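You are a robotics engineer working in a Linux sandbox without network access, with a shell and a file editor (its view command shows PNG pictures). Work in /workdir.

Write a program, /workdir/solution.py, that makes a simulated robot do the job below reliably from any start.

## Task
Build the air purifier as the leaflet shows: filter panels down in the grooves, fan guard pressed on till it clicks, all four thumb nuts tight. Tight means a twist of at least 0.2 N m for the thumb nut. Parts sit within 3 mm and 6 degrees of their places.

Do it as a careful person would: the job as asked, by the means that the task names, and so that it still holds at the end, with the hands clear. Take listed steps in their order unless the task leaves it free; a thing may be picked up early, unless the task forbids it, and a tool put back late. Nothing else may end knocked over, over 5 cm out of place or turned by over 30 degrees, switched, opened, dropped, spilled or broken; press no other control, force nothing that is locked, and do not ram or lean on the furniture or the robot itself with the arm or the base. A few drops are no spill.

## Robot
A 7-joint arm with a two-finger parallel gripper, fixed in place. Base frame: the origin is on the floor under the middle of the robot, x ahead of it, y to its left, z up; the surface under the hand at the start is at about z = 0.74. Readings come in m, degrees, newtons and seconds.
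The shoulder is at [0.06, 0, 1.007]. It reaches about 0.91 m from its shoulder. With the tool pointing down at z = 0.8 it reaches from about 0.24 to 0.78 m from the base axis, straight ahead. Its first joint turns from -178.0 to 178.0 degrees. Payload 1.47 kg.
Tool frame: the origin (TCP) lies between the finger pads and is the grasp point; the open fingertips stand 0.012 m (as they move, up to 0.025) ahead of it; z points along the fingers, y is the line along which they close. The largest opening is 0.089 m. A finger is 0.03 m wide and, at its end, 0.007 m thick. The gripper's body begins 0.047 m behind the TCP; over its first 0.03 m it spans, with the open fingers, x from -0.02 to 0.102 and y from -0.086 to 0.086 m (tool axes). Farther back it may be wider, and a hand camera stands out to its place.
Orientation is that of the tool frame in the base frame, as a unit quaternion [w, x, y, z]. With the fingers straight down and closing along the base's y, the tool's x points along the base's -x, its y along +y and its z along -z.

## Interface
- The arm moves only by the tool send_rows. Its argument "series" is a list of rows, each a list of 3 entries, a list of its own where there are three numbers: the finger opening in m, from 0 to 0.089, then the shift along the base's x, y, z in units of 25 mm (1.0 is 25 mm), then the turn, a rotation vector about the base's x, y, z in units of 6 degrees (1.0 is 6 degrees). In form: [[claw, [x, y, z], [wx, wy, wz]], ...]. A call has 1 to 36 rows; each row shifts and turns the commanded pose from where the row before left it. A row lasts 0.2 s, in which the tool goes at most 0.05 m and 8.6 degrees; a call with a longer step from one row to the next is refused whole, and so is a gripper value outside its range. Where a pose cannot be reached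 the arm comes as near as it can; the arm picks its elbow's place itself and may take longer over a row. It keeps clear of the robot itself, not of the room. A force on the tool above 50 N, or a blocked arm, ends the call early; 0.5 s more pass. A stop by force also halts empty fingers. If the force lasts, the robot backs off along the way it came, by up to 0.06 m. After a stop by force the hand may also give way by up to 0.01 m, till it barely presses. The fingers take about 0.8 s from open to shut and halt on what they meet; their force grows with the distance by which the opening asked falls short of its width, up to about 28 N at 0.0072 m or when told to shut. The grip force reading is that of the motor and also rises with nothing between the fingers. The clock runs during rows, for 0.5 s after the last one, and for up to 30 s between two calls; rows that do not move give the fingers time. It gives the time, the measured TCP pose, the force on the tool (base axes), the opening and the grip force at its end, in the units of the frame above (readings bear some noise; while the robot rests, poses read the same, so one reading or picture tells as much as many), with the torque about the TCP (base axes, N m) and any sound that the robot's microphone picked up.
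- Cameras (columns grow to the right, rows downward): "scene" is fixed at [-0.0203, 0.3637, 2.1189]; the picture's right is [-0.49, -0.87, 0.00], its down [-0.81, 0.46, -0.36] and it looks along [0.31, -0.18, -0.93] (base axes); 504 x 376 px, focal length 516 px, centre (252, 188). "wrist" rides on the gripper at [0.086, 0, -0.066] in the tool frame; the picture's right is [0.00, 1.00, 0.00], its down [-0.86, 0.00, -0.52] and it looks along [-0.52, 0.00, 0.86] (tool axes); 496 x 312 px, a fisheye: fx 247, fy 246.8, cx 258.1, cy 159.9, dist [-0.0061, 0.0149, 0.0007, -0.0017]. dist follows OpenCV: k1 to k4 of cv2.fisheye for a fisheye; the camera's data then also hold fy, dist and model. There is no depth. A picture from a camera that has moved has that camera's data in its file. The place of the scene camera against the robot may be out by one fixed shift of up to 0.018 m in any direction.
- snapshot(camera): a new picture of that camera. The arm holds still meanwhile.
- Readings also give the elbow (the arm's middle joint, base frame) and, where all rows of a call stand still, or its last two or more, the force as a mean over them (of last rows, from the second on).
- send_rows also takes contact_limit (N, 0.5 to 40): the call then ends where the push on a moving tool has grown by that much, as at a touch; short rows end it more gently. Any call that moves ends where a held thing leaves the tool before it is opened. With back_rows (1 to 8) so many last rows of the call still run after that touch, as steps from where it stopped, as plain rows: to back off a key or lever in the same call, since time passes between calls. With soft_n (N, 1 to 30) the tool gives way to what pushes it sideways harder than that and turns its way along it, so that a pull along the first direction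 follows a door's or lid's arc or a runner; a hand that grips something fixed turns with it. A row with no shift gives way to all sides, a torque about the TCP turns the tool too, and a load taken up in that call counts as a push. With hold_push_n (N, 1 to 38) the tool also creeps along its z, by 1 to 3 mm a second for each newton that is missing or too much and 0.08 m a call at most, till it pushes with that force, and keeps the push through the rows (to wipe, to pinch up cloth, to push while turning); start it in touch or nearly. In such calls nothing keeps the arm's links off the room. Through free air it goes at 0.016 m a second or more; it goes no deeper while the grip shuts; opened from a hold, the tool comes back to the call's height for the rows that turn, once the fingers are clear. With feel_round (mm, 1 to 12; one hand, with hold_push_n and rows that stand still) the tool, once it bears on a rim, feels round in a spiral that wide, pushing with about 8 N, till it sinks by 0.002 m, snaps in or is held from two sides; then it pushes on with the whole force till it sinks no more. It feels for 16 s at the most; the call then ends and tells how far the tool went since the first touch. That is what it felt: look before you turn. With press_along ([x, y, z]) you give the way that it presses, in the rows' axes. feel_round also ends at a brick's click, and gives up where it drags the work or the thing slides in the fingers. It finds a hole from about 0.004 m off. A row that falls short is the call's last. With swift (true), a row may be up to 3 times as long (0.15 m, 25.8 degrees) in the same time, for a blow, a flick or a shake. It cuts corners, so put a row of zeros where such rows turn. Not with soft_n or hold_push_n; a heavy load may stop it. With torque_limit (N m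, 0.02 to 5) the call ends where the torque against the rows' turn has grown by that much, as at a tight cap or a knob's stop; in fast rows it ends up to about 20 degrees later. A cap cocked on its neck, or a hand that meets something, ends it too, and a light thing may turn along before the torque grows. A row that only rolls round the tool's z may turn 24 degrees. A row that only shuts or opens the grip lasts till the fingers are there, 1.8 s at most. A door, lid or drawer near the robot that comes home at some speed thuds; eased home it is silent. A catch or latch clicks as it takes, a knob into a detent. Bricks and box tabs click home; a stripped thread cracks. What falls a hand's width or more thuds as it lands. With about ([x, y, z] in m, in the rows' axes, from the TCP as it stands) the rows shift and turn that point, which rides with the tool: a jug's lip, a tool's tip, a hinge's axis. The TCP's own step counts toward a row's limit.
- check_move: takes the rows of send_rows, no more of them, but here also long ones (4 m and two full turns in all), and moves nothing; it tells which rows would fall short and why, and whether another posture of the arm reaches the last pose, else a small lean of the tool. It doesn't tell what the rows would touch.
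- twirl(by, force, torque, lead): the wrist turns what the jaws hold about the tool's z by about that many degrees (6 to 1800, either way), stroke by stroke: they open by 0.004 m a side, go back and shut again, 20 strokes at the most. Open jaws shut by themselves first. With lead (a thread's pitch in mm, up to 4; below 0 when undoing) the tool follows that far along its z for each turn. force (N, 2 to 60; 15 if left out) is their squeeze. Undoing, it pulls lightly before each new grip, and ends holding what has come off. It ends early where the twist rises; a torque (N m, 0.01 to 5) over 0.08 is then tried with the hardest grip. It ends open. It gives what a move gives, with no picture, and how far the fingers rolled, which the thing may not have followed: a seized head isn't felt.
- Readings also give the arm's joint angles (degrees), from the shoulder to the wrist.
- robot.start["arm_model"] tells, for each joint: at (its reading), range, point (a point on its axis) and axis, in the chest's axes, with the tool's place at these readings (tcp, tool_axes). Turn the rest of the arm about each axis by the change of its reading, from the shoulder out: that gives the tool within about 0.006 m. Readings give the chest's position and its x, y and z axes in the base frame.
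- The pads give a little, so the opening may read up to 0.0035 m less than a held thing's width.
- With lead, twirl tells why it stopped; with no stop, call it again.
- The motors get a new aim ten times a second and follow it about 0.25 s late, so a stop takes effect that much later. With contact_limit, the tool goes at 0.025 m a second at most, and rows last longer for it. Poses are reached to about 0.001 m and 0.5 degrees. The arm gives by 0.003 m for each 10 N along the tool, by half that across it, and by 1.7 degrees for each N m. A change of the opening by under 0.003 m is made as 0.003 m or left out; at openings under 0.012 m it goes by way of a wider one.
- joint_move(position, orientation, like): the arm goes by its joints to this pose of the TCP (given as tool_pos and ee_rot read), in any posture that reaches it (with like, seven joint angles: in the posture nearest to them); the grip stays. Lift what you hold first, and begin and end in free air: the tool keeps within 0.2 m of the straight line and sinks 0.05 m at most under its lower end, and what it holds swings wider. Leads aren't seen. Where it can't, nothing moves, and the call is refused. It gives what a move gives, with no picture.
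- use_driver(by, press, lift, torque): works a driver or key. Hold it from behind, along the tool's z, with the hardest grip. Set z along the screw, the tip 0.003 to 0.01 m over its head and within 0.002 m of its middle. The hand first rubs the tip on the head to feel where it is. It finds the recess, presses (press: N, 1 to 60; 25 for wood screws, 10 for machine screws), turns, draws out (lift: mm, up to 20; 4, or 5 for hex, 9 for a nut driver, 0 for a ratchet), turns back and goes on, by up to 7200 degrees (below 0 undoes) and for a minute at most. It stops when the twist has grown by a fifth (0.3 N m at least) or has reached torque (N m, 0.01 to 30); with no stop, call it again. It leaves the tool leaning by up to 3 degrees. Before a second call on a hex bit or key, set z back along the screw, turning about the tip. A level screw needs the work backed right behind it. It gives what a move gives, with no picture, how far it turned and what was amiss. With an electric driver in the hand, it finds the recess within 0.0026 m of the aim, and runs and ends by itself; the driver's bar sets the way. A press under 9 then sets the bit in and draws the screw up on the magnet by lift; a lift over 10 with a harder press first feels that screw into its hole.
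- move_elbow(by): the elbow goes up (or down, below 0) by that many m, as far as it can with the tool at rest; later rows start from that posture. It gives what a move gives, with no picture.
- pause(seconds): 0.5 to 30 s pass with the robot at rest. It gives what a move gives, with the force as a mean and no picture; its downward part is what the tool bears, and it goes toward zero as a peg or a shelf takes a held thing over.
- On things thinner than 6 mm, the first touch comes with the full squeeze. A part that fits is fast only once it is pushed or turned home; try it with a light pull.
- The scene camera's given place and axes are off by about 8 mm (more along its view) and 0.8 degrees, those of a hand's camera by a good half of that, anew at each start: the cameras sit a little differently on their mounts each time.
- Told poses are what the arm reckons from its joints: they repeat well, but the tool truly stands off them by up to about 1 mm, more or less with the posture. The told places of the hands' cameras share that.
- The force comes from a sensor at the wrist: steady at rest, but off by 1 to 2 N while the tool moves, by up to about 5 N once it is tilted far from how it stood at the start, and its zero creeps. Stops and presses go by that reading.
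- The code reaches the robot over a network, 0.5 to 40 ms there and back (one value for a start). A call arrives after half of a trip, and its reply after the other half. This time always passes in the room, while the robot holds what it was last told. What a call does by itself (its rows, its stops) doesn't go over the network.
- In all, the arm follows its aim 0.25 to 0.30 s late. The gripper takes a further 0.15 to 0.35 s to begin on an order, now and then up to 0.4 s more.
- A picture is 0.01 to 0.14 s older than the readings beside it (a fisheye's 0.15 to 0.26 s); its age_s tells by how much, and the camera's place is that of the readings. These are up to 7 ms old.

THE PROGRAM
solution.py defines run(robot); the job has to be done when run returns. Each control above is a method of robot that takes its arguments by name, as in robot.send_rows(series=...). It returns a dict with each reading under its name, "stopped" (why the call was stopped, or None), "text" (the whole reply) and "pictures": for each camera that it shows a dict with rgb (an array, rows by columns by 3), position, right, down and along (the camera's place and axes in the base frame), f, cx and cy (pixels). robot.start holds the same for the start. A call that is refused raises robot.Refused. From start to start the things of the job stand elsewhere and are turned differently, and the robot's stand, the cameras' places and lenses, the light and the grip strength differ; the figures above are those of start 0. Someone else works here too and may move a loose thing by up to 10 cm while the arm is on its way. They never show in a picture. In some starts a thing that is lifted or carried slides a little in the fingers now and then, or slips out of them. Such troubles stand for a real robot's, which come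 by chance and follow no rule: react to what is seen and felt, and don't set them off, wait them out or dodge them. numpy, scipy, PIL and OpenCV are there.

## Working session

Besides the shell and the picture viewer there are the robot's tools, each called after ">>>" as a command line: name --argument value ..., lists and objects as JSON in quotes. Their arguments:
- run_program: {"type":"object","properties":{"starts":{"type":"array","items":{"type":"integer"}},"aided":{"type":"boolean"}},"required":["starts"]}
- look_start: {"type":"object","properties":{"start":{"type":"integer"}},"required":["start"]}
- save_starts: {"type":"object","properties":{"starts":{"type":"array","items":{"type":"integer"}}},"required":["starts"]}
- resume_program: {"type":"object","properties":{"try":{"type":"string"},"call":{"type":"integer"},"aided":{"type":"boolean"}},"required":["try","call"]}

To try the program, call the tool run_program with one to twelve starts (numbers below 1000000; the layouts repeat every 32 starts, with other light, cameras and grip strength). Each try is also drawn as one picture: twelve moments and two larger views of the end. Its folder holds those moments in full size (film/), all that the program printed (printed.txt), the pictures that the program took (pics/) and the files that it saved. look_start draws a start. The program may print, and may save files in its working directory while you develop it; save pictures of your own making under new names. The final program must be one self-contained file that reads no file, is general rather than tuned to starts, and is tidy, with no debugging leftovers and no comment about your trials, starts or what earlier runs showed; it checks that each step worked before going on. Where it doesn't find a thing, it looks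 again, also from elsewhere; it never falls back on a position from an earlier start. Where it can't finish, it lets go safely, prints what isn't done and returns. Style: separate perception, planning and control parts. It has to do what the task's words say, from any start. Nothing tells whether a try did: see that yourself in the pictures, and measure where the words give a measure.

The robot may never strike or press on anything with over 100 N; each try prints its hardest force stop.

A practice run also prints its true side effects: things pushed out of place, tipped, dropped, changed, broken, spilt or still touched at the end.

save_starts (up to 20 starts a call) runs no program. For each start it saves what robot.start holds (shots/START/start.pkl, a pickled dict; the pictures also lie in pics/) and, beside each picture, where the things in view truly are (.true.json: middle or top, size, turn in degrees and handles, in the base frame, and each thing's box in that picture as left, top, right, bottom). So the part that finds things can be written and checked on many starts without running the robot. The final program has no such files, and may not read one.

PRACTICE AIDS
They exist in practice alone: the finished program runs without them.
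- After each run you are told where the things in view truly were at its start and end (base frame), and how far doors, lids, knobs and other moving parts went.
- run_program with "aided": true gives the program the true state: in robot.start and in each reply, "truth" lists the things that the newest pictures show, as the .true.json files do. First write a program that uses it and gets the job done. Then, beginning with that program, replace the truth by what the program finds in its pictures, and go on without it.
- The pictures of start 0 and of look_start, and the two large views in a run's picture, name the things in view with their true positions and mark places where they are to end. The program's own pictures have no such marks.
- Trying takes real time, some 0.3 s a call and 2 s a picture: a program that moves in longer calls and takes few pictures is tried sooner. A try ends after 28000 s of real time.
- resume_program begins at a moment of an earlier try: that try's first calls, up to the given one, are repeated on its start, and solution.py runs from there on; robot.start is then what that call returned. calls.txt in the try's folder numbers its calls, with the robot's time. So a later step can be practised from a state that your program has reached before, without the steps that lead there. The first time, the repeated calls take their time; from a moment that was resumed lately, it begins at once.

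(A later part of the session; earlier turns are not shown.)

```bash
cd /workdir && cat src/30_vision.py src/35_fit.py src/40_find.py
```

```text
# ======================================================================================
# Perception: pictures, and fitting the models' edges to them
# ======================================================================================

# What tells each look from its surroundings, as weights on log red, green and blue,
# and the least step in that value that counts as an edge.
LOOK_WEIGHTS = np.array([[-0.4, -0.35, -0.25], [-1.0, 0.5, 0.5], [-0.55, 0.0, 1.0], [1.0, 0.2, -0.7],
                         [0, 0, 0], [0, 0, 0]])
LOOK_STEP = np.array([0.20, 0.16, 0.05, 0.15, 0.07, 0.09])


class Mount:
    """Where the wrist camera is said to sit on the tool, and how it truly sits off that."""

    def __init__(self, told):
        self.told = told
        self.error = np.eye(4)


class View:
    """A picture from the wrist camera, with the hand and what it held at that time."""

    def __init__(self, picture, mount, opening):
        self.rgb = np.asarray(picture["rgb"], np.float32)
        self.size = np.array(self.rgb.shape[1::-1])
        self.focal = np.array([picture["f"], picture["fy"]])
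        self.centre, self.bend = np.array([picture["cx"], picture["cy"]]), picture["dist"]
        self.told, self.mount = camera_pose(picture), mount
        self.tool = self.told @ inverse(mount.told)
        self.carried = [Part("hand", self.tool, hand_shape(opening))]

    @property
    def camera(self):
        return self.told @ self.mount.error

    def pixels(self, local):
        """The pixels of points given in the camera's frame."""
        x, z = local[..., :2], local[..., 2:]
        radius = np.maximum(np.linalg.norm(x, axis=-1, keepdims=True), 1e-12)
        angle = np.minimum(np.arctan2(radius, z), 1.4)
        square, (k1, k2, k3, k4) = angle ** 2, self.bend
        angle = angle * (1 + square * (k1 + square * (k2 + square * (k3 + square * k4))))
        return self.centre + self.focal * x / radius * angle

    def project(self, points):
        return self.pixels(apply(inverse(self.camera), points))

    def rays(self, pixels):
        """Unit lines of sight through the pixels, in the base frame."""
        flat = (pixels - self.centre) / self.focal
        bent = np.linalg.norm(flat, axis=-1, keepdims=True)
        angles = np.linspace(0, 1.35, 200)
        radii = (self.pixels(np.column_stack([np.sin(angles), 0 * angles, np.cos(angles)])) - self.centre)[:, 0]
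        angle = np.interp(bent, radii / self.focal[0], angles)
        return np.concatenate([unit(flat) * np.sin(angle), np.cos(angle)], -1) @ self.camera[:3, :3].T

    def shows(self, pixels, margin=0.0):
        inside = ((pixels >= margin) & (pixels <= self.size - 1 - margin)).all(-1)
        return inside & (np.linalg.norm((pixels - self.centre) / self.focal, axis=-1) < 1.02 - margin / self.focal[0])

    def sees(self, point):
        """Whether the point is in the picture and not behind the hand."""
        return bool(self.shows(self.project(point), 8)) and all(self.first_hit(part, point[None]) > 1 for part in self.carried)

    def read(self, image, pixels):
        """The image's values at a two-dimensional array of pixels."""
        return cv2.remap(image, pixels.astype(np.float32), None, cv2.INTER_LINEAR, borderMode=cv2.BORDER_REPLICATE)

    def first_hit(self, part, points):
        """Where the part lies on the lines of sight through the points; 1 is at the point."""
        into = inverse(part.pose)
        eye = apply(into, self.camera[:3, 3])
        rays = apply(into, points) - eye
        hits = np.full(len(points), np.inf)
        near = np.linalg.norm(np.cross(unit(rays), part.shape.middle - eye), axis=1) < part.shape.radius
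        if near.any():
            hits[near] = part.shape.first_hit(eye, rays[near])
        return hits


def camera_pose(picture):
    axes = np.column_stack([picture["right"], picture["down"], picture["along"]])
    return pose(picture["position"], Rotation.from_matrix(axes).as_matrix())


def visible_edges(view, part, others, margin=4.0):
    """The part's edge samples that the view should show: points, pixels, outward normals, looks."""
    place, eye = part.pose, view.camera[:3, 3]
    rows = part.shape.edges_from(apply(inverse(place), eye))
    index = np.arange(len(rows))
    points = apply(place, rows[:, :3])
    tangent, face, out = (rows[:, k:k + 3] @ place[:3, :3].T for k in (3, 6, 9))
    look, side = rows[:, 12].astype(int), rows[:, 13]
    sight, distance = unit(eye - points), np.linalg.norm(eye - points, axis=1)
    pixel_size = distance / view.focal[0]
    crease = (side >= 0) & ((out * sight).sum(1) > 0)
    across = unit(np.cross(tangent, sight))
    across *= np.sign((across * out).sum(1) + 1e-12)[:, None]
    side_width = np.minimum(side, 1.0) * np.abs((across * face).sum(1)) / pixel_size
    pixels = view.project(points)
    keep = ((face * sight).sum(1) > 0) & (~crease | (side_width > 2.5)) & view.shows(pixels, margin)
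    keep &= np.linalg.norm(np.cross(tangent, sight), axis=1) > 0.25
    index, points, tangent, face, across, look, side, pixels, pixel_size = (
        a[keep] for a in (index, points, tangent, face, across, look, side, pixels, pixel_size))
    beyond, within = (points + across * pixel_size[:, None] * k for k in (2.5, -2.0))
    keep = view.first_hit(part, points + face * 0.2 * MM) > 0.999
    keep &= (side > 0) | np.isinf(view.first_hit(part, beyond)) | (look >= STEEL)
    for other in [*others, *view.carried]:
        if other is not part:
            hit = view.first_hit(other, beyond)
            keep &= (view.first_hit(other, within) > 0.99) & (hit > 0.99)
            if other.shape.look != WHITE:
                keep &= np.isinf(hit) | (look != other.shape.look)
    index, points, tangent, across, look, pixels = (a[keep] for a in (index, points, tangent, across, look, pixels))
    along = unit(view.project(points + 0.1 * MM * tangent) - pixels)
    normals = np.column_stack([along[:, 1], -along[:, 0]])
    normals *= np.sign((normals * (view.project(points + 0.1 * MM * across) - pixels)).sum(1))[:, None]
    return points, pixels, normals, look, index


def find_edges(view, pixels, normals, look, reach):
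    """Searches across each sample for an edge of its look: the offsets in pixels, and which were found."""
    if not len(pixels):
        return np.zeros(0), np.zeros(0, bool)
    offsets = np.arange(-2 * (reach + 4), 2 * (reach + 4) + 1) * 0.5
    along = np.column_stack([-normals[:, 1], normals[:, 0]])
    line = pixels[:, None] + offsets[None, :, None] * normals[:, None]
    colour = sum(view.read(view.rgb, line + k * along[:, None]) for k in (-1.0, 0.0, 1.0)) / 3
    step = -ndimage.gaussian_filter1d(np.log(colour + 12.0), 2.0, axis=1, order=1) * 6.0
    strength = np.where((look >= STEEL)[:, None], np.linalg.norm(step, axis=2) / 1.7,
                        np.einsum("nsc,nc->ns", step, LOOK_WEIGHTS[look])) / LOOK_STEP[look][:, None]
    peak = (strength >= np.roll(strength, 1, 1)) & (strength >= np.roll(strength, -1, 1))
    peak &= (np.abs(offsets) <= reach + 0.5) & (strength > 1)
    merit = np.where(peak, np.sqrt(np.abs(strength)) * np.exp(-0.5 * (offsets / reach) ** 2), 0)
    best, rows = np.clip(merit.argmax(1), 6, len(offsets) - 7), np.arange(len(pixels))
    contrast = unit(colour[rows, best - 4] - colour[rows, best + 4])
    slope = -ndimage.gaussian_filter1d(np.einsum("nsc,nc->ns", colour, contrast), 1.6, axis=1, order=1)
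    window = best[:, None] + np.arange(-3, 4)
    best = window[rows, slope[rows[:, None], window].argmax(1)]
    before, top, after = (slope[rows, best + k] for k in (-1, 0, 1))
    fraction = np.clip(0.5 * (before - after) / np.minimum(before - 2 * top + after, -1e-6), -1, 1)
    return offsets[best] + 0.5 * fraction, merit.max(1) > 0



# How far a pose may be from its guess, along and about the base frame's axes (m, radians).
ON_TABLE = np.array([0.05, 0.05, 1e-5, 1e-5, 1e-5, 0.5])
MOUNT_SPREAD = np.array([0.005, 0.005, 0.008, 0.01, 0.01, 0.01])
PIXEL_NOISE = 0.6


class Sighting:
    """The edges found for one part in one view, each a line on which a model point should lie."""

    def __init__(self, view, part, others, reach):
        self.view, self.part = view, part
        points, pixels, normals, look, index = visible_edges(view, part, others)
        offsets, found = find_edges(view, pixels, normals, look, reach)
        self.expected = int((found | (look != CREASE)).sum())
        self.points = apply(inverse(part.pose), points[found])
        self.normals, self.index = normals[found], index[found]
        self.targets = pixels[found] + offsets[found, None] * self.normals

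    def errors(self):
        return ((self.view.project(apply(self.part.pose, self.points)) - self.targets) * self.normals).sum(1)

    def linearised(self, pivot):
        """The errors in pixels, and their slopes by a motion about the pivot and by the camera's mount."""
        into, points = inverse(self.view.camera), apply(self.part.pose, self.points)
        local = apply(into, points)
        pixels = self.view.pixels(local)
        slope = np.column_stack([((self.view.pixels(local + 1e-6 * axis) - pixels) * self.normals).sum(1) * 1e6
                                 for axis in np.eye(3)])
        outer = slope @ into[:3, :3]
        slopes = np.hstack([outer, np.cross(points - pivot, outer), -slope, -np.cross(local, slope)])
        return ((pixels - self.targets) * self.normals).sum(1), slopes


def robust_weights(errors, scale):
    return np.maximum(1 - (errors / scale) ** 2, 0) ** 2 / PIXEL_NOISE ** 2


class Fit:
    """Moves some parts as one body, and the camera's mount if given, till the models lie on the pictures' edges.

    agreement is the share of the expected edges that then lie where the models have them;
    doubt is how loosely those edges fix the body's place on the table (m).
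    """

    def __init__(self, body, views, others=(), reaches=(6, 4, 2, 2), spread=ON_TABLE, pivot=None, mount=None):
        scene = [*body, *(other for other in others if other not in body)]
        stiffness = np.r_[spread, MOUNT_SPREAD if mount else np.full(6, 1e-7)] ** -2.0
        pivot, moved = body[0].position if pivot is None else pivot, np.zeros(12)
        for reach in reaches:
            sightings = [Sighting(view, part, scene, reach) for part in body for view in views]
            for scale in (1.5 * reach, reach, max(0.7 * reach, 1.2)):
                normal, gradient = np.zeros((12, 12)), stiffness * moved
                for errors, slopes in (sighting.linearised(pivot) for sighting in sightings if len(sighting.points)):
                    weighted = slopes * robust_weights(errors, scale)[:, None]
                    normal += weighted.T @ slopes
                    gradient += weighted.T @ errors
                change = -np.linalg.solve(normal + np.diag(stiffness), gradient)
                motion = pose(pivot + change[:3], turn(change[3:6])) @ pose(-pivot)
                pivot, moved = pivot + change[:3], moved + change
                for part in body:
                    part.pose = motion @ part.pose
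                if mount:
                    mount.error = mount.error @ pose(change[6:9], turn(change[9:]))
        self.agreeing = sum(int((np.abs(sighting.errors()) < 1.2).sum()) for sighting in sightings)
        self.expected = sum(sighting.expected for sighting in sightings)
        self.agreement = self.agreeing / max(self.expected, 12)
        level = np.ix_([0, 1, 5], [0, 1, 5])
        variances = np.diag(np.linalg.inv(normal[level] + np.diag([1.0, 1.0, 1.0 / spread[5] ** 2])))
        self.doubt = float(np.sqrt(variances @ (1, 1, body[0].shape.radius ** 2)))

# ======================================================================================
# Perception: finding the parts on the table
# ======================================================================================

TABLE = 0.740
RACK = 0.010          # the panels stand this high in their rack
CELL = 0.003


def ramp(values, low, high):
    return np.clip((values - low) / (high - low), 0, 1)


def colour_classes(view):
    """How dark, teal and white each pixel is against the table, and whether it may be table top."""
    log = np.log(cv2.GaussianBlur(view.rgb, (0, 0), 0.7) + 12.0)
    light, warmth = log.mean(2), log[..., 0] - log[..., 2]
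    sample = np.s_[20:220:3, 60:-60:3]
    bright = light[sample] > np.percentile(light[sample], 40)
    table_warmth = np.percentile(warmth[sample][bright], 70)
    like_table = bright & (np.abs(warmth[sample] - table_warmth) < 0.06)
    light, cool = light - np.median(light[sample][like_table]), table_warmth - warmth
    teal = ramp(cool / 2 + (log[..., 1] - log[..., 0]) / 2, 0.28, 0.45)
    dark = np.maximum(ramp(-light, 0.9, 1.2), ramp(-light, 0.3, 0.6) * ramp(cool, 0.1, 0.2)) * (1 - teal)
    white = ramp(cool, 0.07, 0.16) * ramp(light, -0.75, -0.45) * (1 - teal)
    top = np.maximum(ramp(light, -0.75, -0.5), teal)
    return np.dstack([dark, teal, white, top]).astype(np.float32)


TOP = 3


def depth_map(view, parts):
    """The distance to the given parts at every other pixel."""
    pixels = np.stack(np.meshgrid(np.arange(0, view.size[0], 2), np.arange(0, view.size[1], 2)), -1)
    points = view.camera[:3, 3] + view.rays(pixels.reshape(-1, 2))
    depth = np.min([view.first_hit(part, points) for part in parts], axis=0)
    return cv2.erode(np.minimum(depth, 9).reshape(pixels.shape[:2]).astype(np.float32), np.ones((3, 3)))


class Atlas:
    """The views' colour classes, laid onto level planes where no known part hides them."""

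    def __init__(self, views, low, high):
        self.views, self.low = views, np.asarray(low[:2], float)
        self.coarse = np.ceil((np.asarray(high[:2]) - self.low) / (4 * CELL)).astype(int)
        self.classes = [colour_classes(view) for view in views]
        self.depths = [depth_map(view, view.carried) for view in views]
        self.known, self.layers = [], {}

    def add(self, parts):
        if parts:
            self.known += parts
            self.depths = [np.minimum(depth, depth_map(view, parts)) for view, depth in zip(self.views, self.depths)]
            self.layers = {}

    def layer(self, z):
        if z not in self.layers:
            x, y = np.meshgrid(*(self.low[k] + (4 * np.arange(self.coarse[k]) + 1.5) * CELL for k in (0, 1)))
            points, total, seen = np.dstack([x, y, np.full_like(x, z)]), 0.0, 0.0
            for view, classes, depth in zip(self.views, self.classes, self.depths):
                distance = np.linalg.norm(points - view.camera[:3, 3], axis=2)
                grid = cv2.resize(np.dstack([view.project(points), distance]).astype(np.float32), None, fx=4, fy=4)
                pixels, distance = grid[..., :2], grid[..., 2]
                weight = (view.shows(pixels, 2) & (view.read(depth, pixels / 2) > distance)) * (0.5 / distance) ** 3
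                total, seen = total + view.read(classes, pixels) * weight[..., None], seen + weight
            self.layers[z] = (total / np.maximum(seen, 0.25)[..., None]).astype(np.float32)
        return self.layers[z]

    def scores(self, terms, size, yaw, floor):
        """How well a pattern fits at each cell. A term is a class, its sign, a height and a region."""
        steps = np.arange(-int(size / MM / 3), int(size / MM / 3) + 1) * CELL / MM
        u, v = np.meshgrid(steps, steps)
        c, s = heading(yaw)[:2]
        result = 1.0
        for look, present, z, region in terms:
            kernel = region(c * u + s * v, c * v - s * u).astype(np.float32)
            share = cv2.filter2D(np.ascontiguousarray(self.layer(floor + z * MM)[..., look]), -1, kernel / kernel.sum(),
                                 borderType=cv2.BORDER_CONSTANT)
            result = result * np.clip(share if present else 1 - share, 0, 1)
        return result

    def candidates(self, kind, count, floor):
        size, yaws, terms = PATTERNS[kind]
        best, best_yaw = -1.0, 0.0
        for yaw in yaws:
            score = self.scores(terms, size, yaw, floor)
            best, best_yaw = np.maximum(best, score), np.where(score > best, yaw, best_yaw)
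        peaks = np.argwhere((best == ndimage.maximum_filter(best, 9)) & (best > 0.04))
        peaks = sorted(peaks, key=lambda cell: -best[tuple(cell)])[:count]
        return [(best[row, column], upright(*(self.low + CELL * np.array([column, row])), floor, best_yaw[row, column]))
                for row, column in peaks]


def ring(inner, outer):
    return lambda x, y: (np.hypot(x, y) >= inner) & (np.hypot(x, y) <= outer)


def frame(inner, outer):
    return lambda x, y: (np.maximum(abs(x), abs(y)) >= inner) & (np.maximum(abs(x), abs(y)) <= outer)


def bars(x0, x1, y0, y1, at=0):
    return lambda x, y: (abs(x - at) >= x0) & (abs(x - at) <= x1) & (abs(y) >= y0) & (abs(y) <= y1)


# For each kind: the pattern's half size (m), the yaws to try, and its terms.
PATTERNS = {
    "base": (0.15, range(0, 90, 6), [(WHITE, True, 23, frame(70, 82)), (WHITE, True, 23, ring(0, 30)),
                                     (WHITE, False, 23, frame(90, 102))]),
    "deck": (0.15, range(0, 90, 6), [(WHITE, True, 8, frame(70, 82)), (WHITE, False, 8, ring(0, 24)),
                                     (WHITE, False, 8, frame(88, 100))]),
    "leaflet": (0.27, range(-90, 130, 5), [(WHITE, True, 20, bars(0, 6, 0, 205, 9)),
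                                           (WHITE, True, 110, bars(0, 6, 0, 205, 60)),
                                           (WHITE, False, 5, bars(0, 8, 0, 205, -14)),
                                           (WHITE, False, 40, bars(0, 12, 216, 240, 20))]),
    "guard": (0.09, [0], [(TEAL, True, 25, ring(0, 50)), (TEAL, True, 37, ring(44, 53)), (TEAL, False, 25, ring(66, 84))]),
    "fan": (0.07, [0], [(DARK, True, 10, ring(18, 30)), (DARK, True, 10, ring(34, 42)), (DARK, False, 10, ring(52, 64)),
                        (TOP, True, 10, ring(52, 64))]),
    "panel": (0.07, range(0, 180, 5), [(TEAL, True, 88, bars(0, 54, 0, 4)), (TEAL, True, 88, bars(40, 54, 0, 4)),
                                       (TEAL, True, 45, bars(48, 55, 0, 4)), (TEAL, False, 88, bars(0, 40, 14, 22)),
                                       (TEAL, False, 88, bars(62, 70, 0, 4))]),
    "post": (0.04, [0], [(DARK, True, 10, ring(0, 11)), (DARK, True, 45, ring(0, 11)), (DARK, True, 82, ring(0, 11)),
                         (DARK, False, 82, ring(24, 34)), (DARK, False, 10, ring(24, 34))]),
    "nut": (0.04, [0], [(DARK, True, 10, ring(5, 11)), (DARK, False, 10, ring(20, 28)), (TOP, True, 10, ring(20, 28))]),
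}
FOOTPRINT = {"base": 0.08, "deck": 0.08, "guard": 0.05, "fan": 0.042, "panel": 0.012, "post": 0.013, "nut": 0.012,
             "leaflet": 0.0}
SPARE_GUESSES = {"post": 8, "nut": 24}
SURE = 0.92
ROUND = ("fan", "guard", "nut")
GOOD = {"base": 0.45, "deck": 0.45, "guard": 0.45, "fan": 0.45, "panel": 0.45, "post": 0.6, "nut": 0.5, "leaflet": 0.3}


def spread_of(kind):
    return ON_TABLE * (1, 1, 1, 1, 1, 1e-4) if kind in ROUND else ON_TABLE


def nearest_views(views, part, count):
    """The views that show the part from nearest by."""
    showing = [view for view in views if view.sees(part.middle)]
    return sorted(showing, key=lambda view: np.linalg.norm(view.camera[:3, 3] - part.middle))[:count]


def settle(part, views, others, reaches=(8, 5, 3, 2)):
    """Fits a roughly placed part, a post from several turns, and tells how well it agrees."""
    trials = [part.at(part.pose @ upright(0, 0, 0, yaw)) for yaw in ((0, 30, 60) if part.kind == "post" else (0,))]
    agreements = [Fit([trial], views, others, reaches, spread_of(part.kind)).agreement for trial in trials]
    part.pose = trials[np.argmax(agreements)].pose
    return max(agreements)


def apart(part, others):
    return all(gap(part.position, other.position) > FOOTPRINT[part.kind] + FOOTPRINT[other.kind] for other in others)


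def find(atlas, kind, count, floor=None, least=None):
    """Up to so many parts of the kind that the atlas does not know yet, checked by their edges; the surest first."""
    floor = TABLE + (RACK if kind == "panel" else 0) if floor is None else floor
    merits = {}
    for score, guess in atlas.candidates(kind, count + SPARE_GUESSES.get(kind, 4), floor):
        part, sure = Part(kind, guess), [other for other, merit in merits.items() if merit > SURE]
        if len(sure) >= count:
            break
        if apart(part, atlas.known + sure) and 0.15 < radius_of(part.position) < 1.0:
            agreement = settle(part, nearest_views(atlas.views, part, 4), atlas.known + sure)
            trace("   ", kind, score, agreement, part.position * 1000)  #dbg
            if agreement > (GOOD[kind] if least is None else least):
                merits[part] = agreement + 0.4 * score
    found = []
    for part in sorted(merits, key=merits.get, reverse=True):
        if apart(part, atlas.known + found):
            found.append(part)
    return found[:count]


def table_shows(view, points):
    """Whether the view shows table, or things on it, at a good part of the points."""
    pixels = view.project(points)
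    values = view.read(colour_classes(view), pixels[None])[0, :, TOP]
    return values[[view.sees(point) for point in points]].sum() > 0.2 * len(points)
```

```bash
cd /workdir && cat src/50_reach.py src/55_grasp.py; cat dev.py build.py
```

```text
# ======================================================================================
# Planning: reach and paths
# ======================================================================================

SHOULDER = np.array([0.06, 0.0, 1.007])
WRIST_BACK, WRIST_SIDE = 0.247, 0.076      # the wrist's centre lies behind the TCP and off its axis
LONGEST, SHORTEST = 0.632, 0.125           # the span from shoulder to wrist that is used
WRIST_RANGE = 140.0
CRUISE_RADIUS = 0.60
DOWN = np.diag([-1.0, 1.0, -1.0])


def tool_down(position, yaw, lean=(0, 0, 0)):
    """The tool pointing down, turned by yaw and then leant by a rotation vector (radians)."""
    return pose(position, turn(lean) @ turn(EZ * np.radians(yaw)) @ DOWN)


def lean_of(tool):
    axis = np.cross(-EZ, tool[:3, 2])
    return unit(axis) * np.arctan2(np.linalg.norm(axis), -tool[2, 2])


def tool_yaw(tool):
    return yaw_of(turn(-lean_of(tool)) @ tool[:3, :3] @ DOWN)


def bearing(point):
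    return azimuth(point[:2] - SHOULDER[:2])


def radius_of(point):
    return gap(point, SHOULDER)


def at_bearing(angle, radius, z):
    return np.array([*SHOULDER[:2], z]) + radius * heading(angle)


def wrist_angle(tool):
    """How far the hand is turned from the middle of its range, where the camera is outermost."""
    return wrap(tool_yaw(tool) - bearing(tool[:3, 3]) - 180)


def wrist_centre(tool):
    axis = tool[:3, 2]
    flange = tool[:3, 3] - WRIST_BACK * axis
    return flange - WRIST_SIDE * unit(flange - SHOULDER - ((flange - SHOULDER) @ axis) * axis)


def span(tool):
    """The distance from the shoulder to the wrist's centre that the pose needs."""
    return float(np.linalg.norm(wrist_centre(tool) - SHOULDER))


def reachable(tool):
    return SHORTEST < span(tool) < LONGEST and abs(wrist_angle(tool)) < WRIST_RANGE


def drawn_in(tool):
    """The pose, moved toward the robot as far as the arm needs."""
    while span(tool) > LONGEST and radius_of(tool[:3, 3]) > 0.2:
        tool = shifted(tool, -0.003 * heading(bearing(tool[:3, 3])))
    return tool


def line(start, end, step=0.04, step_turn=8.0):
    """Poses on the straight way from start to end, without the start."""
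    shift, rotation = end[:3, 3] - start[:3, 3], rotvec(end @ inverse(start))
    count = int(max(1, np.ceil(np.linalg.norm(shift) / step), np.ceil(np.degrees(np.linalg.norm(rotation)) / step_turn)))
    return [pose(start[:3, 3] + share * shift, turn(share * rotation) @ start[:3, :3])
            for share in np.arange(1, count + 1) / count]


def nearest_between(start, end, tool):
    """The start pose, moved along the line toward the end as far as the tool has got."""
    way = unit(end[:3, 3] - start[:3, 3])
    return shifted(start, way * ((tool[:3, 3] - start[:3, 3]) @ way))


def climb(start, height):
    """Poses from the start up to the height and in to the cruising radius, with the start."""
    path = [start]
    while path[-1][2, 3] < height - 1e-6:
        path.append(drawn_in(shifted(path[-1], EZ * min(0.025, height - path[-1][2, 3]))))
    spare = radius_of(path[-1][:3, 3]) - CRUISE_RADIUS
    if spare > 0:
        path += line(path[-1], shifted(path[-1], -spare * heading(bearing(path[-1][:3, 3]))), 0.03)
    return path


def arc(start, end, start_wrist):
    """Poses round the robot from start to end, the hand turning the way that its range allows."""
    a, b = (np.array([bearing(t[:3, 3]), radius_of(t[:3, 3]), t[2, 3], wrist, *lean_of(t)])
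            for t, wrist in ((start, start_wrist), (end, wrist_angle(end))))
    change = b - a
    way = np.linalg.norm([np.radians(change[0]) * max(a[1], b[1]), change[1], change[2]])
    swing = np.hypot(change[0] + change[3], np.degrees(np.linalg.norm(change[4:])))
    count = int(max(1, np.ceil(way / 0.04), np.ceil(swing / 7.5)))
    states = [a + change * share for share in np.arange(1, count) / count]
    return [drawn_in(tool_down(at_bearing(*s[:3]), s[0] + s[3] + 180, s[4:])) for s in states] + [end]


def journey(start, end, height, start_wrist):
    """The way from one pose to another by the given cruising height."""
    up, down = climb(start, height), climb(end, height)
    return up + arc(up[-1], down[-1], start_wrist) + down[-2::-1]



# ======================================================================================
# Planning: places, grasps and room for the hand
# ======================================================================================

PLATE_TOP, POST_TOP, DECK_TOP, ROD_TOP = 25 * MM, 115 * MM, 123 * MM, 134 * MM      # over the base's foot
ROD = 66 * MM
SEATS = {
    "post": [upright(ROD * x, ROD * y, PLATE_TOP) for x, y in CORNERS],
    "panel": [upright(*(ROD * heading(yaw))[:2], PLATE_TOP, yaw + 90) for yaw in range(0, 360, 90)],
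    "deck": [upright(0, 0, POST_TOP)],
    "fan": [upright(0, 0, DECK_TOP + 2 * MM)],
    "guard": [upright(0, 0, DECK_TOP + 2 * MM)],
    "nut": [upright(ROD * x, ROD * y, DECK_TOP) for x, y in CORNERS],
}
# How far over its seat a part first meets what takes it, and the turns that leave it the same.
ENTRY = {"post": 0.109, "panel": 0.090, "deck": 0.019, "fan": 0.020, "guard": 0.020, "nut": 0.011}
SYMMETRY = {"post": 90, "panel": 180, "deck": 90, "fan": 30, "guard": 30, "nut": 30}
MARGINS = (0.002, 0.005, 0.009, 0.016)


def box_points(low, high, step):
    """Points on the faces of a box (mm), in m."""
    axes = [np.linspace(a, b, int(np.ceil(abs(b - a) / step)) + 1) for a, b in zip(low, high)]
    points = np.stack(np.meshgrid(*axes, indexing="ij"), -1).reshape(-1, 3)
    return points[(np.isclose(points, low) | np.isclose(points, high)).any(1)] * MM


@lru_cache(maxsize=None)
def hand_points(opening):
    """Points on the fingers, the gripper's body and the camera, in the tool's frame."""
    half, tip = opening / 2 / MM, fingertip_reach(opening) / MM
    boxes = [((-20, -50, -47), (20, 50, -77), 9), ((-42, -52, -77), (42, 52, -260), 14),
             ((20, -10, -58), (70, 10, -90), 9), ((68, -17, -47), (103, 17, -90), 9)]
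    for sign in (1, -1):
        boxes += [((-15, sign * half, tip), (15, sign * (half + 8), tip - 18), 6),
                  ((-15, sign * half, tip - 18), (15, sign * (half + 13), tip - 40), 7),
                  ((-18, sign * half, tip - 40), (18, sign * (half + 41), tip - 80), 9)]
    return np.vstack([box_points(*box) for box in boxes])


WRIST_POINTS = 0.06 * unit(box_points((-1, -1, -1), (1, 1, 0), 0.25))


def solid_corners(part):
    """Sets of points whose hulls hold the part."""
    shape, ways = part.shape, np.array([heading(angle)[:2] for angle in range(0, 361, 20)])
    solids = [list(product(*zip(low, high))) for low, high in zip(shape.low, shape.high)]
    for x, y, inner, outer, *ends in shape.tubes:
        for sector in [ways[k:k + 2] for k in range(len(ways) - 1)] if inner else [ways]:
            solids.append([[*((x, y) + radius * way), z] for way in sector for radius in (inner, outer) for z in ends])
    return [apply(part.pose, points) for points in solids]


class Relief:
    """The heights of what stands on the table, grown by each of the margins."""

    LOW, SIZE, STEP = np.array([-0.5, -1.0]), (1000, 800), 0.002

    def __init__(self, parts):
        height = np.zeros(self.SIZE, np.float32)
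        for points in sorted((s for part in parts for s in solid_corners(part)), key=lambda s: s[:, 2].max()):
            outline = cv2.convexHull(np.round((points[:, :2] - self.LOW) / self.STEP).astype(np.int32))
            cv2.fillConvexPoly(height, outline, float(points[:, 2].max()))
        self.grown = []
        for margin in MARGINS:
            size = 2 * int(round(margin / self.STEP)) + 1
            grown = cv2.dilate(height, cv2.getStructuringElement(cv2.MORPH_ELLIPSE, (size, size)))
            self.grown.append(np.maximum(grown + min(margin, 0.006), TABLE + 0.0015))

    def room(self, points):
        """How many of the margins the points keep."""
        cells = np.round((points[:, :2] - self.LOW) / self.STEP).astype(int)
        rows, columns = np.clip(cells[:, ::-1], 0, np.array(self.SIZE) - 1).T
        return sum(bool((points[:, 2] > grown[rows, columns]).all()) for grown in self.grown)


class Grasp:
    """A way to hold a part: the tool's pose in the part's frame, and the openings that go with it."""

    def __init__(self, hold, width, opening, cost, firm=True):
        self.hold, self.width, self.opening, self.cost, self.firm = hold, width, opening, cost, firm


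def pinch(at, yaw, width, lean=0.0, pad=(0.0, 0.0), roll=0.0):
    """The tool with the fingers' lowest corner at the height of a point, and a spot of the pads over it.

    The tool leans about the line along which the fingers close, the camera upward.
    The spot is given by its x in the tool's frame and its distance from the fingertips.
    """
    rotation = turn(EZ * np.radians(yaw)) @ DOWN @ turn(EX * np.radians(roll)) @ turn(EY * np.radians(lean))
    tip = fingertip_reach(width)
    position = np.asarray(at) - rotation @ (pad[0], 0, tip - pad[1])
    position[2] = at[2] - min((rotation @ (x, 0, tip))[2] for x in (-0.015, 0.015))
    return pose(position, rotation)


def post_grasps():
    for yaw, lean, twist in product(range(0, 360, 90), range(0, 71, 5), (0, -12, 12, -24, 24)):
        depth = 0.028 + 0.010 * np.sin(np.radians(lean))
        if not twist:
            yield Grasp(pinch((0, 0, 0.090 - depth), yaw, 0.028, lean, (0, 0.014)), 0.028, 0.044, lean / 20, lean <= 30)
        if lean >= 30:
            hold = pinch((0, 0, 0.090 - depth), yaw + twist, 0.028, lean, (0, 0.008))
            yield Grasp(hold, 0.028, 0.052, lean / 20 + abs(twist) / 8 + 0.6, False)


def panel_grasps():
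    for yaw, lean, roll, along in product((0, 180), range(0, 46, 15), (0, -2, 2, -4, 4, -7, 7), (0, -0.015, 0.015)):
        hold = pinch((along, 0, 0.067 - 0.006 * np.sin(np.radians(lean))), yaw, 0.012, lean, (0, 0.012), roll)
        yield Grasp(hold, 0.012, 0.028, lean / 12 + abs(roll) / 1.5 + abs(along) * 80)


def deck_grasps():
    for angle, side in product(range(0, 360, 15), (90, -90)):
        at = 0.0471 * heading(angle) + 0.012 * EZ
        yield Grasp(pinch(at, angle + side, 0.005), 0.005, 0.020, abs(wrap(angle, 90)) / 60)


def round_grasps(width, lowest, firm_lean):
    for yaw, lean in product(range(0, 360, 15), range(0, 61, 5)):
        hold = pinch((0, 0, lowest), yaw, width, lean, (-0.012 * min(1, lean / 45), 0.003 * min(1, lean / 15)))
        yield Grasp(hold, width, width + 0.016, lean / 15, lean <= firm_lean)


GRASPS = {kind: sorted(grasps, key=lambda grasp: grasp.cost) for kind, grasps in {
    "post": post_grasps(), "panel": panel_grasps(), "deck": deck_grasps(), "fan": round_grasps(0.032, 0.021, 0),
    "guard": round_grasps(0.030, 0.0405, 0), "nut": round_grasps(0.026, 0.0035, 0)}.items()}


def pose_cost(tool, opening, relief, rise):
    """What speaks against a pose of the tool that is come to from so much higher up."""
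    if not (reachable(tool) and reachable(shifted(tool, rise * EZ))):
        return np.inf
    room = relief.room(np.vstack([apply(tool, hand_points(round(opening, 3))), wrist_centre(tool) + WRIST_POINTS]))
    return (np.inf, 6.0, 2.0, 0.6, 0.0)[room] + (wrist_angle(tool) / 120) ** 4 + ramp(span(tool), LONGEST - 0.015, LONGEST)


def best_placing(kind, hold, width, places, relief, rise):
    """The cheapest way to put a held part on one of the places: its cost, the place's number and the turn."""
    options = [(pose_cost(place @ upright(0, 0, 0, yaw) @ hold, width + 0.012, relief, rise), number, yaw)
               for number, place in places.items() for yaw in range(0, 360, SYMMETRY[kind])]
    return min(options, default=(np.inf, None, 0))


def plan_grasp(part, places, around, there):
    """The cheapest grasp and its cost. One that can't take the part to a place costs a second grasp."""
    best = np.inf, None
    for grasp in GRASPS[part.kind]:
        if grasp.cost >= best[0]:
            break
        cost = grasp.cost + pose_cost(part.pose @ grasp.hold, grasp.opening, around, 0.035)
        if cost < best[0]:
            onward = best_placing(part.kind, grasp.hold, grasp.width, places, there, ENTRY[part.kind] + 0.015)[0] if grasp.firm else np.inf
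            best = min(best, (cost + min(onward, 8.0), grasp), key=lambda option: option[0])
    return best


def plan_route(start, end, wrist, points, relief):
    """The lowest journey on which the given points of the tool's frame stay well above everything."""
    def clear(tool):
        placed = apply(tool, points) - 0.014 * EZ
        return placed[:, 2].min() > TABLE + 0.100 and relief.room(placed) == len(MARGINS)

    for height in np.arange(max(start[2, 3], end[2, 3]), 1.2, 0.015):
        path = journey(start, end, height, wrist)
        if all(clear(tool) for tool in path if tool[2, 3] > height - 1e-4):
            return path
    return journey(start, end, 1.2, wrist)


def free_spot(part, hold, width, spots, relief):
    """A pose on the table, well within reach, to put a held part down in."""
    options = []
    for spot, yaw in product(spots, range(-60, 61, 30)):
        place = upright(*spot[:2], TABLE, yaw_of(part.pose) + bearing(spot) - bearing(part.position) + yaw)
        around = apply(place, box_points(part.shape.extent[0] / MM - (22, 22, -5), part.shape.extent[1] / MM + (22, 22, 0), 12))
        if 0.3 < radius_of(spot) < 0.64 and relief.room(around) >= 3:
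            cost = pose_cost(place @ hold, width + 0.012, relief, 0.035) + 2 * (len(MARGINS) - relief.room(around))
            options.append((cost + 4 * gap(spot, part.position) + abs(yaw) / 100, place))
    cost, place = min(options, key=lambda option: option[0], default=(np.inf, None))
    return place if cost < np.inf else None


def squeezed(part, tool, grasp):
    """The part's pose once the fingers have closed on it, which centres it and turns it to their faces."""
    planned = tool @ inverse(grasp.hold)
    across = unit(tool[:3, 1] * (1, 1, 0))
    position = part.position + across * ((planned[:3, 3] - part.position) @ across)
    twist = wrap(azimuth(across) - yaw_of(part.pose), 90) if part.kind in ("post", "panel") else 0.0
    return pose(position, turn(EZ * np.radians(twist)) @ part.pose[:3, :3])


# Where to try next, round the best place so far, when a part catches.
FEELS = [np.zeros(3)] + [radius * heading(angle) for radius, step in ((0.0009, 90), (0.0017, 45), (0.0027, 30))
                         for angle in np.arange(0, 360, step) * (1 if step == 90 else 3 if step == 45 else 5)]
import pickle, numpy as np, cv2
from PIL import Image
def sheet(ims, path, cols=2, scale=2, gain=1.0):
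    ims=[cv2.resize(np.clip(i.astype(np.float32)*gain,0,255).astype(np.uint8),None,fx=scale,fy=scale,interpolation=cv2.INTER_CUBIC) if scale!=1 else i for i in ims]
    h=max(i.shape[0] for i in ims); w=max(i.shape[1] for i in ims)
    rows=(len(ims)+cols-1)//cols
    W=np.zeros((rows*h,cols*w,3),np.uint8)
    for k,i in enumerate(ims):
        W[(k//cols)*h:(k//cols)*h+i.shape[0],(k%cols)*w:(k%cols)*w+i.shape[1]]=i
    Image.fromarray(W).save(path)

import glob, sys
def load():
    import types
    m=types.ModuleType('S'); sys.modules['S']=m
    for f in sorted(glob.glob('/workdir/src/*.py'))+['/workdir/exp/dbg.py']:
        exec(compile(open(f).read(),f,'exec'),m.__dict__)
    return m
KIND={'purifier base':'base','corner post':'post','filter panel':'panel','fan deck':'deck','fan unit':'fan','fan guard':'guard','thumb nut':'nut'}
def truth_parts(S,truth):
    return [S.Part(KIND[t['name']],S.upright(t['centre'][0],t['centre'][1],t['foot_top_z'][0],t['yaw'])) for t in truth if t['name'] in KIND]
def overlay(S,view,parts,others=None,scale=3,reach=3,gain=1.0,crop=None):
    im=cv2.resize(np.clip(view.rgb*gain,0,255).astype(np.uint8),None,fx=scale,fy=scale,interpolation=cv2.INTER_CUBIC)
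    for p in parts:
        e=S.visible_edges(view,p,parts if others is None else others); pts,px,n,look=e[:4]
        if not len(px): continue
        off,ok=S.find_edges(view,px,n,look,reach)
        for q,o,k in zip(px,off,ok):
            c=(0,255,0) if k and abs(o)<0.8 else ((255,160,0) if k else (255,0,0))
            cv2.circle(im,tuple(int(v) for v in np.round(((q+0.5)*scale-0.5)*8)),10,c,-1,cv2.LINE_AA,3)
    if crop is not None:
        im=im[crop[1]*scale:crop[3]*scale,crop[0]*scale:crop[2]*scale]
    return im

def logged(S,d):
    G=pickle.load(open(glob.glob(f'/workdir/runs/{d}/log.pkl')[0],'rb')); m=S.Mount(G['told']); m.error=G['error']; out={}
    for e in G['log']:
        P=[]
        for k,p,seat in e['parts']:
            q=S.Part(k,p); q.seat=seat; P.append(q)
        T=e['told']; v=S.View(dict(G['pic'],rgb=e['rgb'],position=T[:3,3],right=T[:3,0],down=T[:3,1],along=T[:3,2]),m,e['width'])
        v.carried+=[S.Part(k,p) for k,p in e['held']]; v.parts=P; v.truth=e['truth']; out[e['call']]=v
    return out
import sys,glob,re
src=''.join(open(f).read() for f in sorted(glob.glob('/workdir/src/*.py')))
if len(sys.argv)==1: src=''.join(l for l in src.splitlines(True) if not l.rstrip().endswith('#dbg'))
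for f in sys.argv[1:]: src+='\n\n'+open(f).read()
open('/workdir/solution.py','w').write(src.rstrip()+'\n')
```

>>> run_program --starts '[9]' --aided true

```text
start 9: the program ran to its end; ended at 1052 s after 410 calls; force stops 0; side effects: ap nut2 on the floor; picture: runs/010_start9/film.png
truly, at the start (base frame, m): purifier base middle [0.478, 0.077, 0.807], turned 8.0 degrees; corner post middle [0.365, 0.383, 0.785], turned 160.0 degrees; corner post middle [0.62, 0.373, 0.785], turned 164.0 degrees; corner post middle [0.513, 0.382, 0.785], turned 60.0 degrees; corner post middle [0.597, 0.427, 0.785], turned 6.0 degrees; filter panel middle [0.322, 0.269, 0.794], turned -94.0 degrees; filter panel middle [0.382, 0.265, 0.794], turned -94.0 degrees; filter panel middle [0.442, 0.261, 0.794], turned -94.0 degrees; filter panel middle [0.502, 0.257, 0.794], turned -94.0 degrees; fan deck middle [0.551, -0.216, 0.755], turned -88.0 degrees; fan unit middle [0.354, -0.127, 0.756], turned 83.0 degrees; fan guard middle [0.347, -0.27, 0.766], turned -80.0 degrees; thumb nut middle [0.689, -0.372, 0.748], turned 146.0 degrees; thumb nut middle [0.538, -0.369, 0.748], turned 36.0 degrees; thumb nut middle [0.654, -0.441, 0.748], turned 22.0 degrees; thumb nut middle [0.708, -0.237, 0.748], turned -78.0 degrees
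truly, at the end (base frame, m): purifier base middle [0.478, 0.077, 0.807], turned 9.0 degrees; corner post middle [0.403, 0.132, 0.81], turned 100.0 degrees; corner post middle [0.423, 0.002, 0.81], turned 4.0 degrees; filter panel middle [0.414, 0.068, 0.809], turned -81.0 degrees; fan deck middle [0.478, 0.077, 0.87], turned -81.0 degrees; fan unit middle [0.478, 0.077, 0.881], turned 122.0 degrees; fan guard middle [0.478, 0.077, 0.891], turned -41.0 degrees; thumb nut middle [0.553, 0.022, 0.871], turned 177.0 degrees; thumb nut middle [0.403, 0.132, 0.871], turned 81.0 degrees; thumb nut middle [0.533, 0.152, 0.871], turned -57.0 degrees; filter holder middle [0.412, 0.263, 0.754], turned -94.0 degrees; leaflet middle [0.783, 0.111, 0.873], turned -89.0 degrees
```

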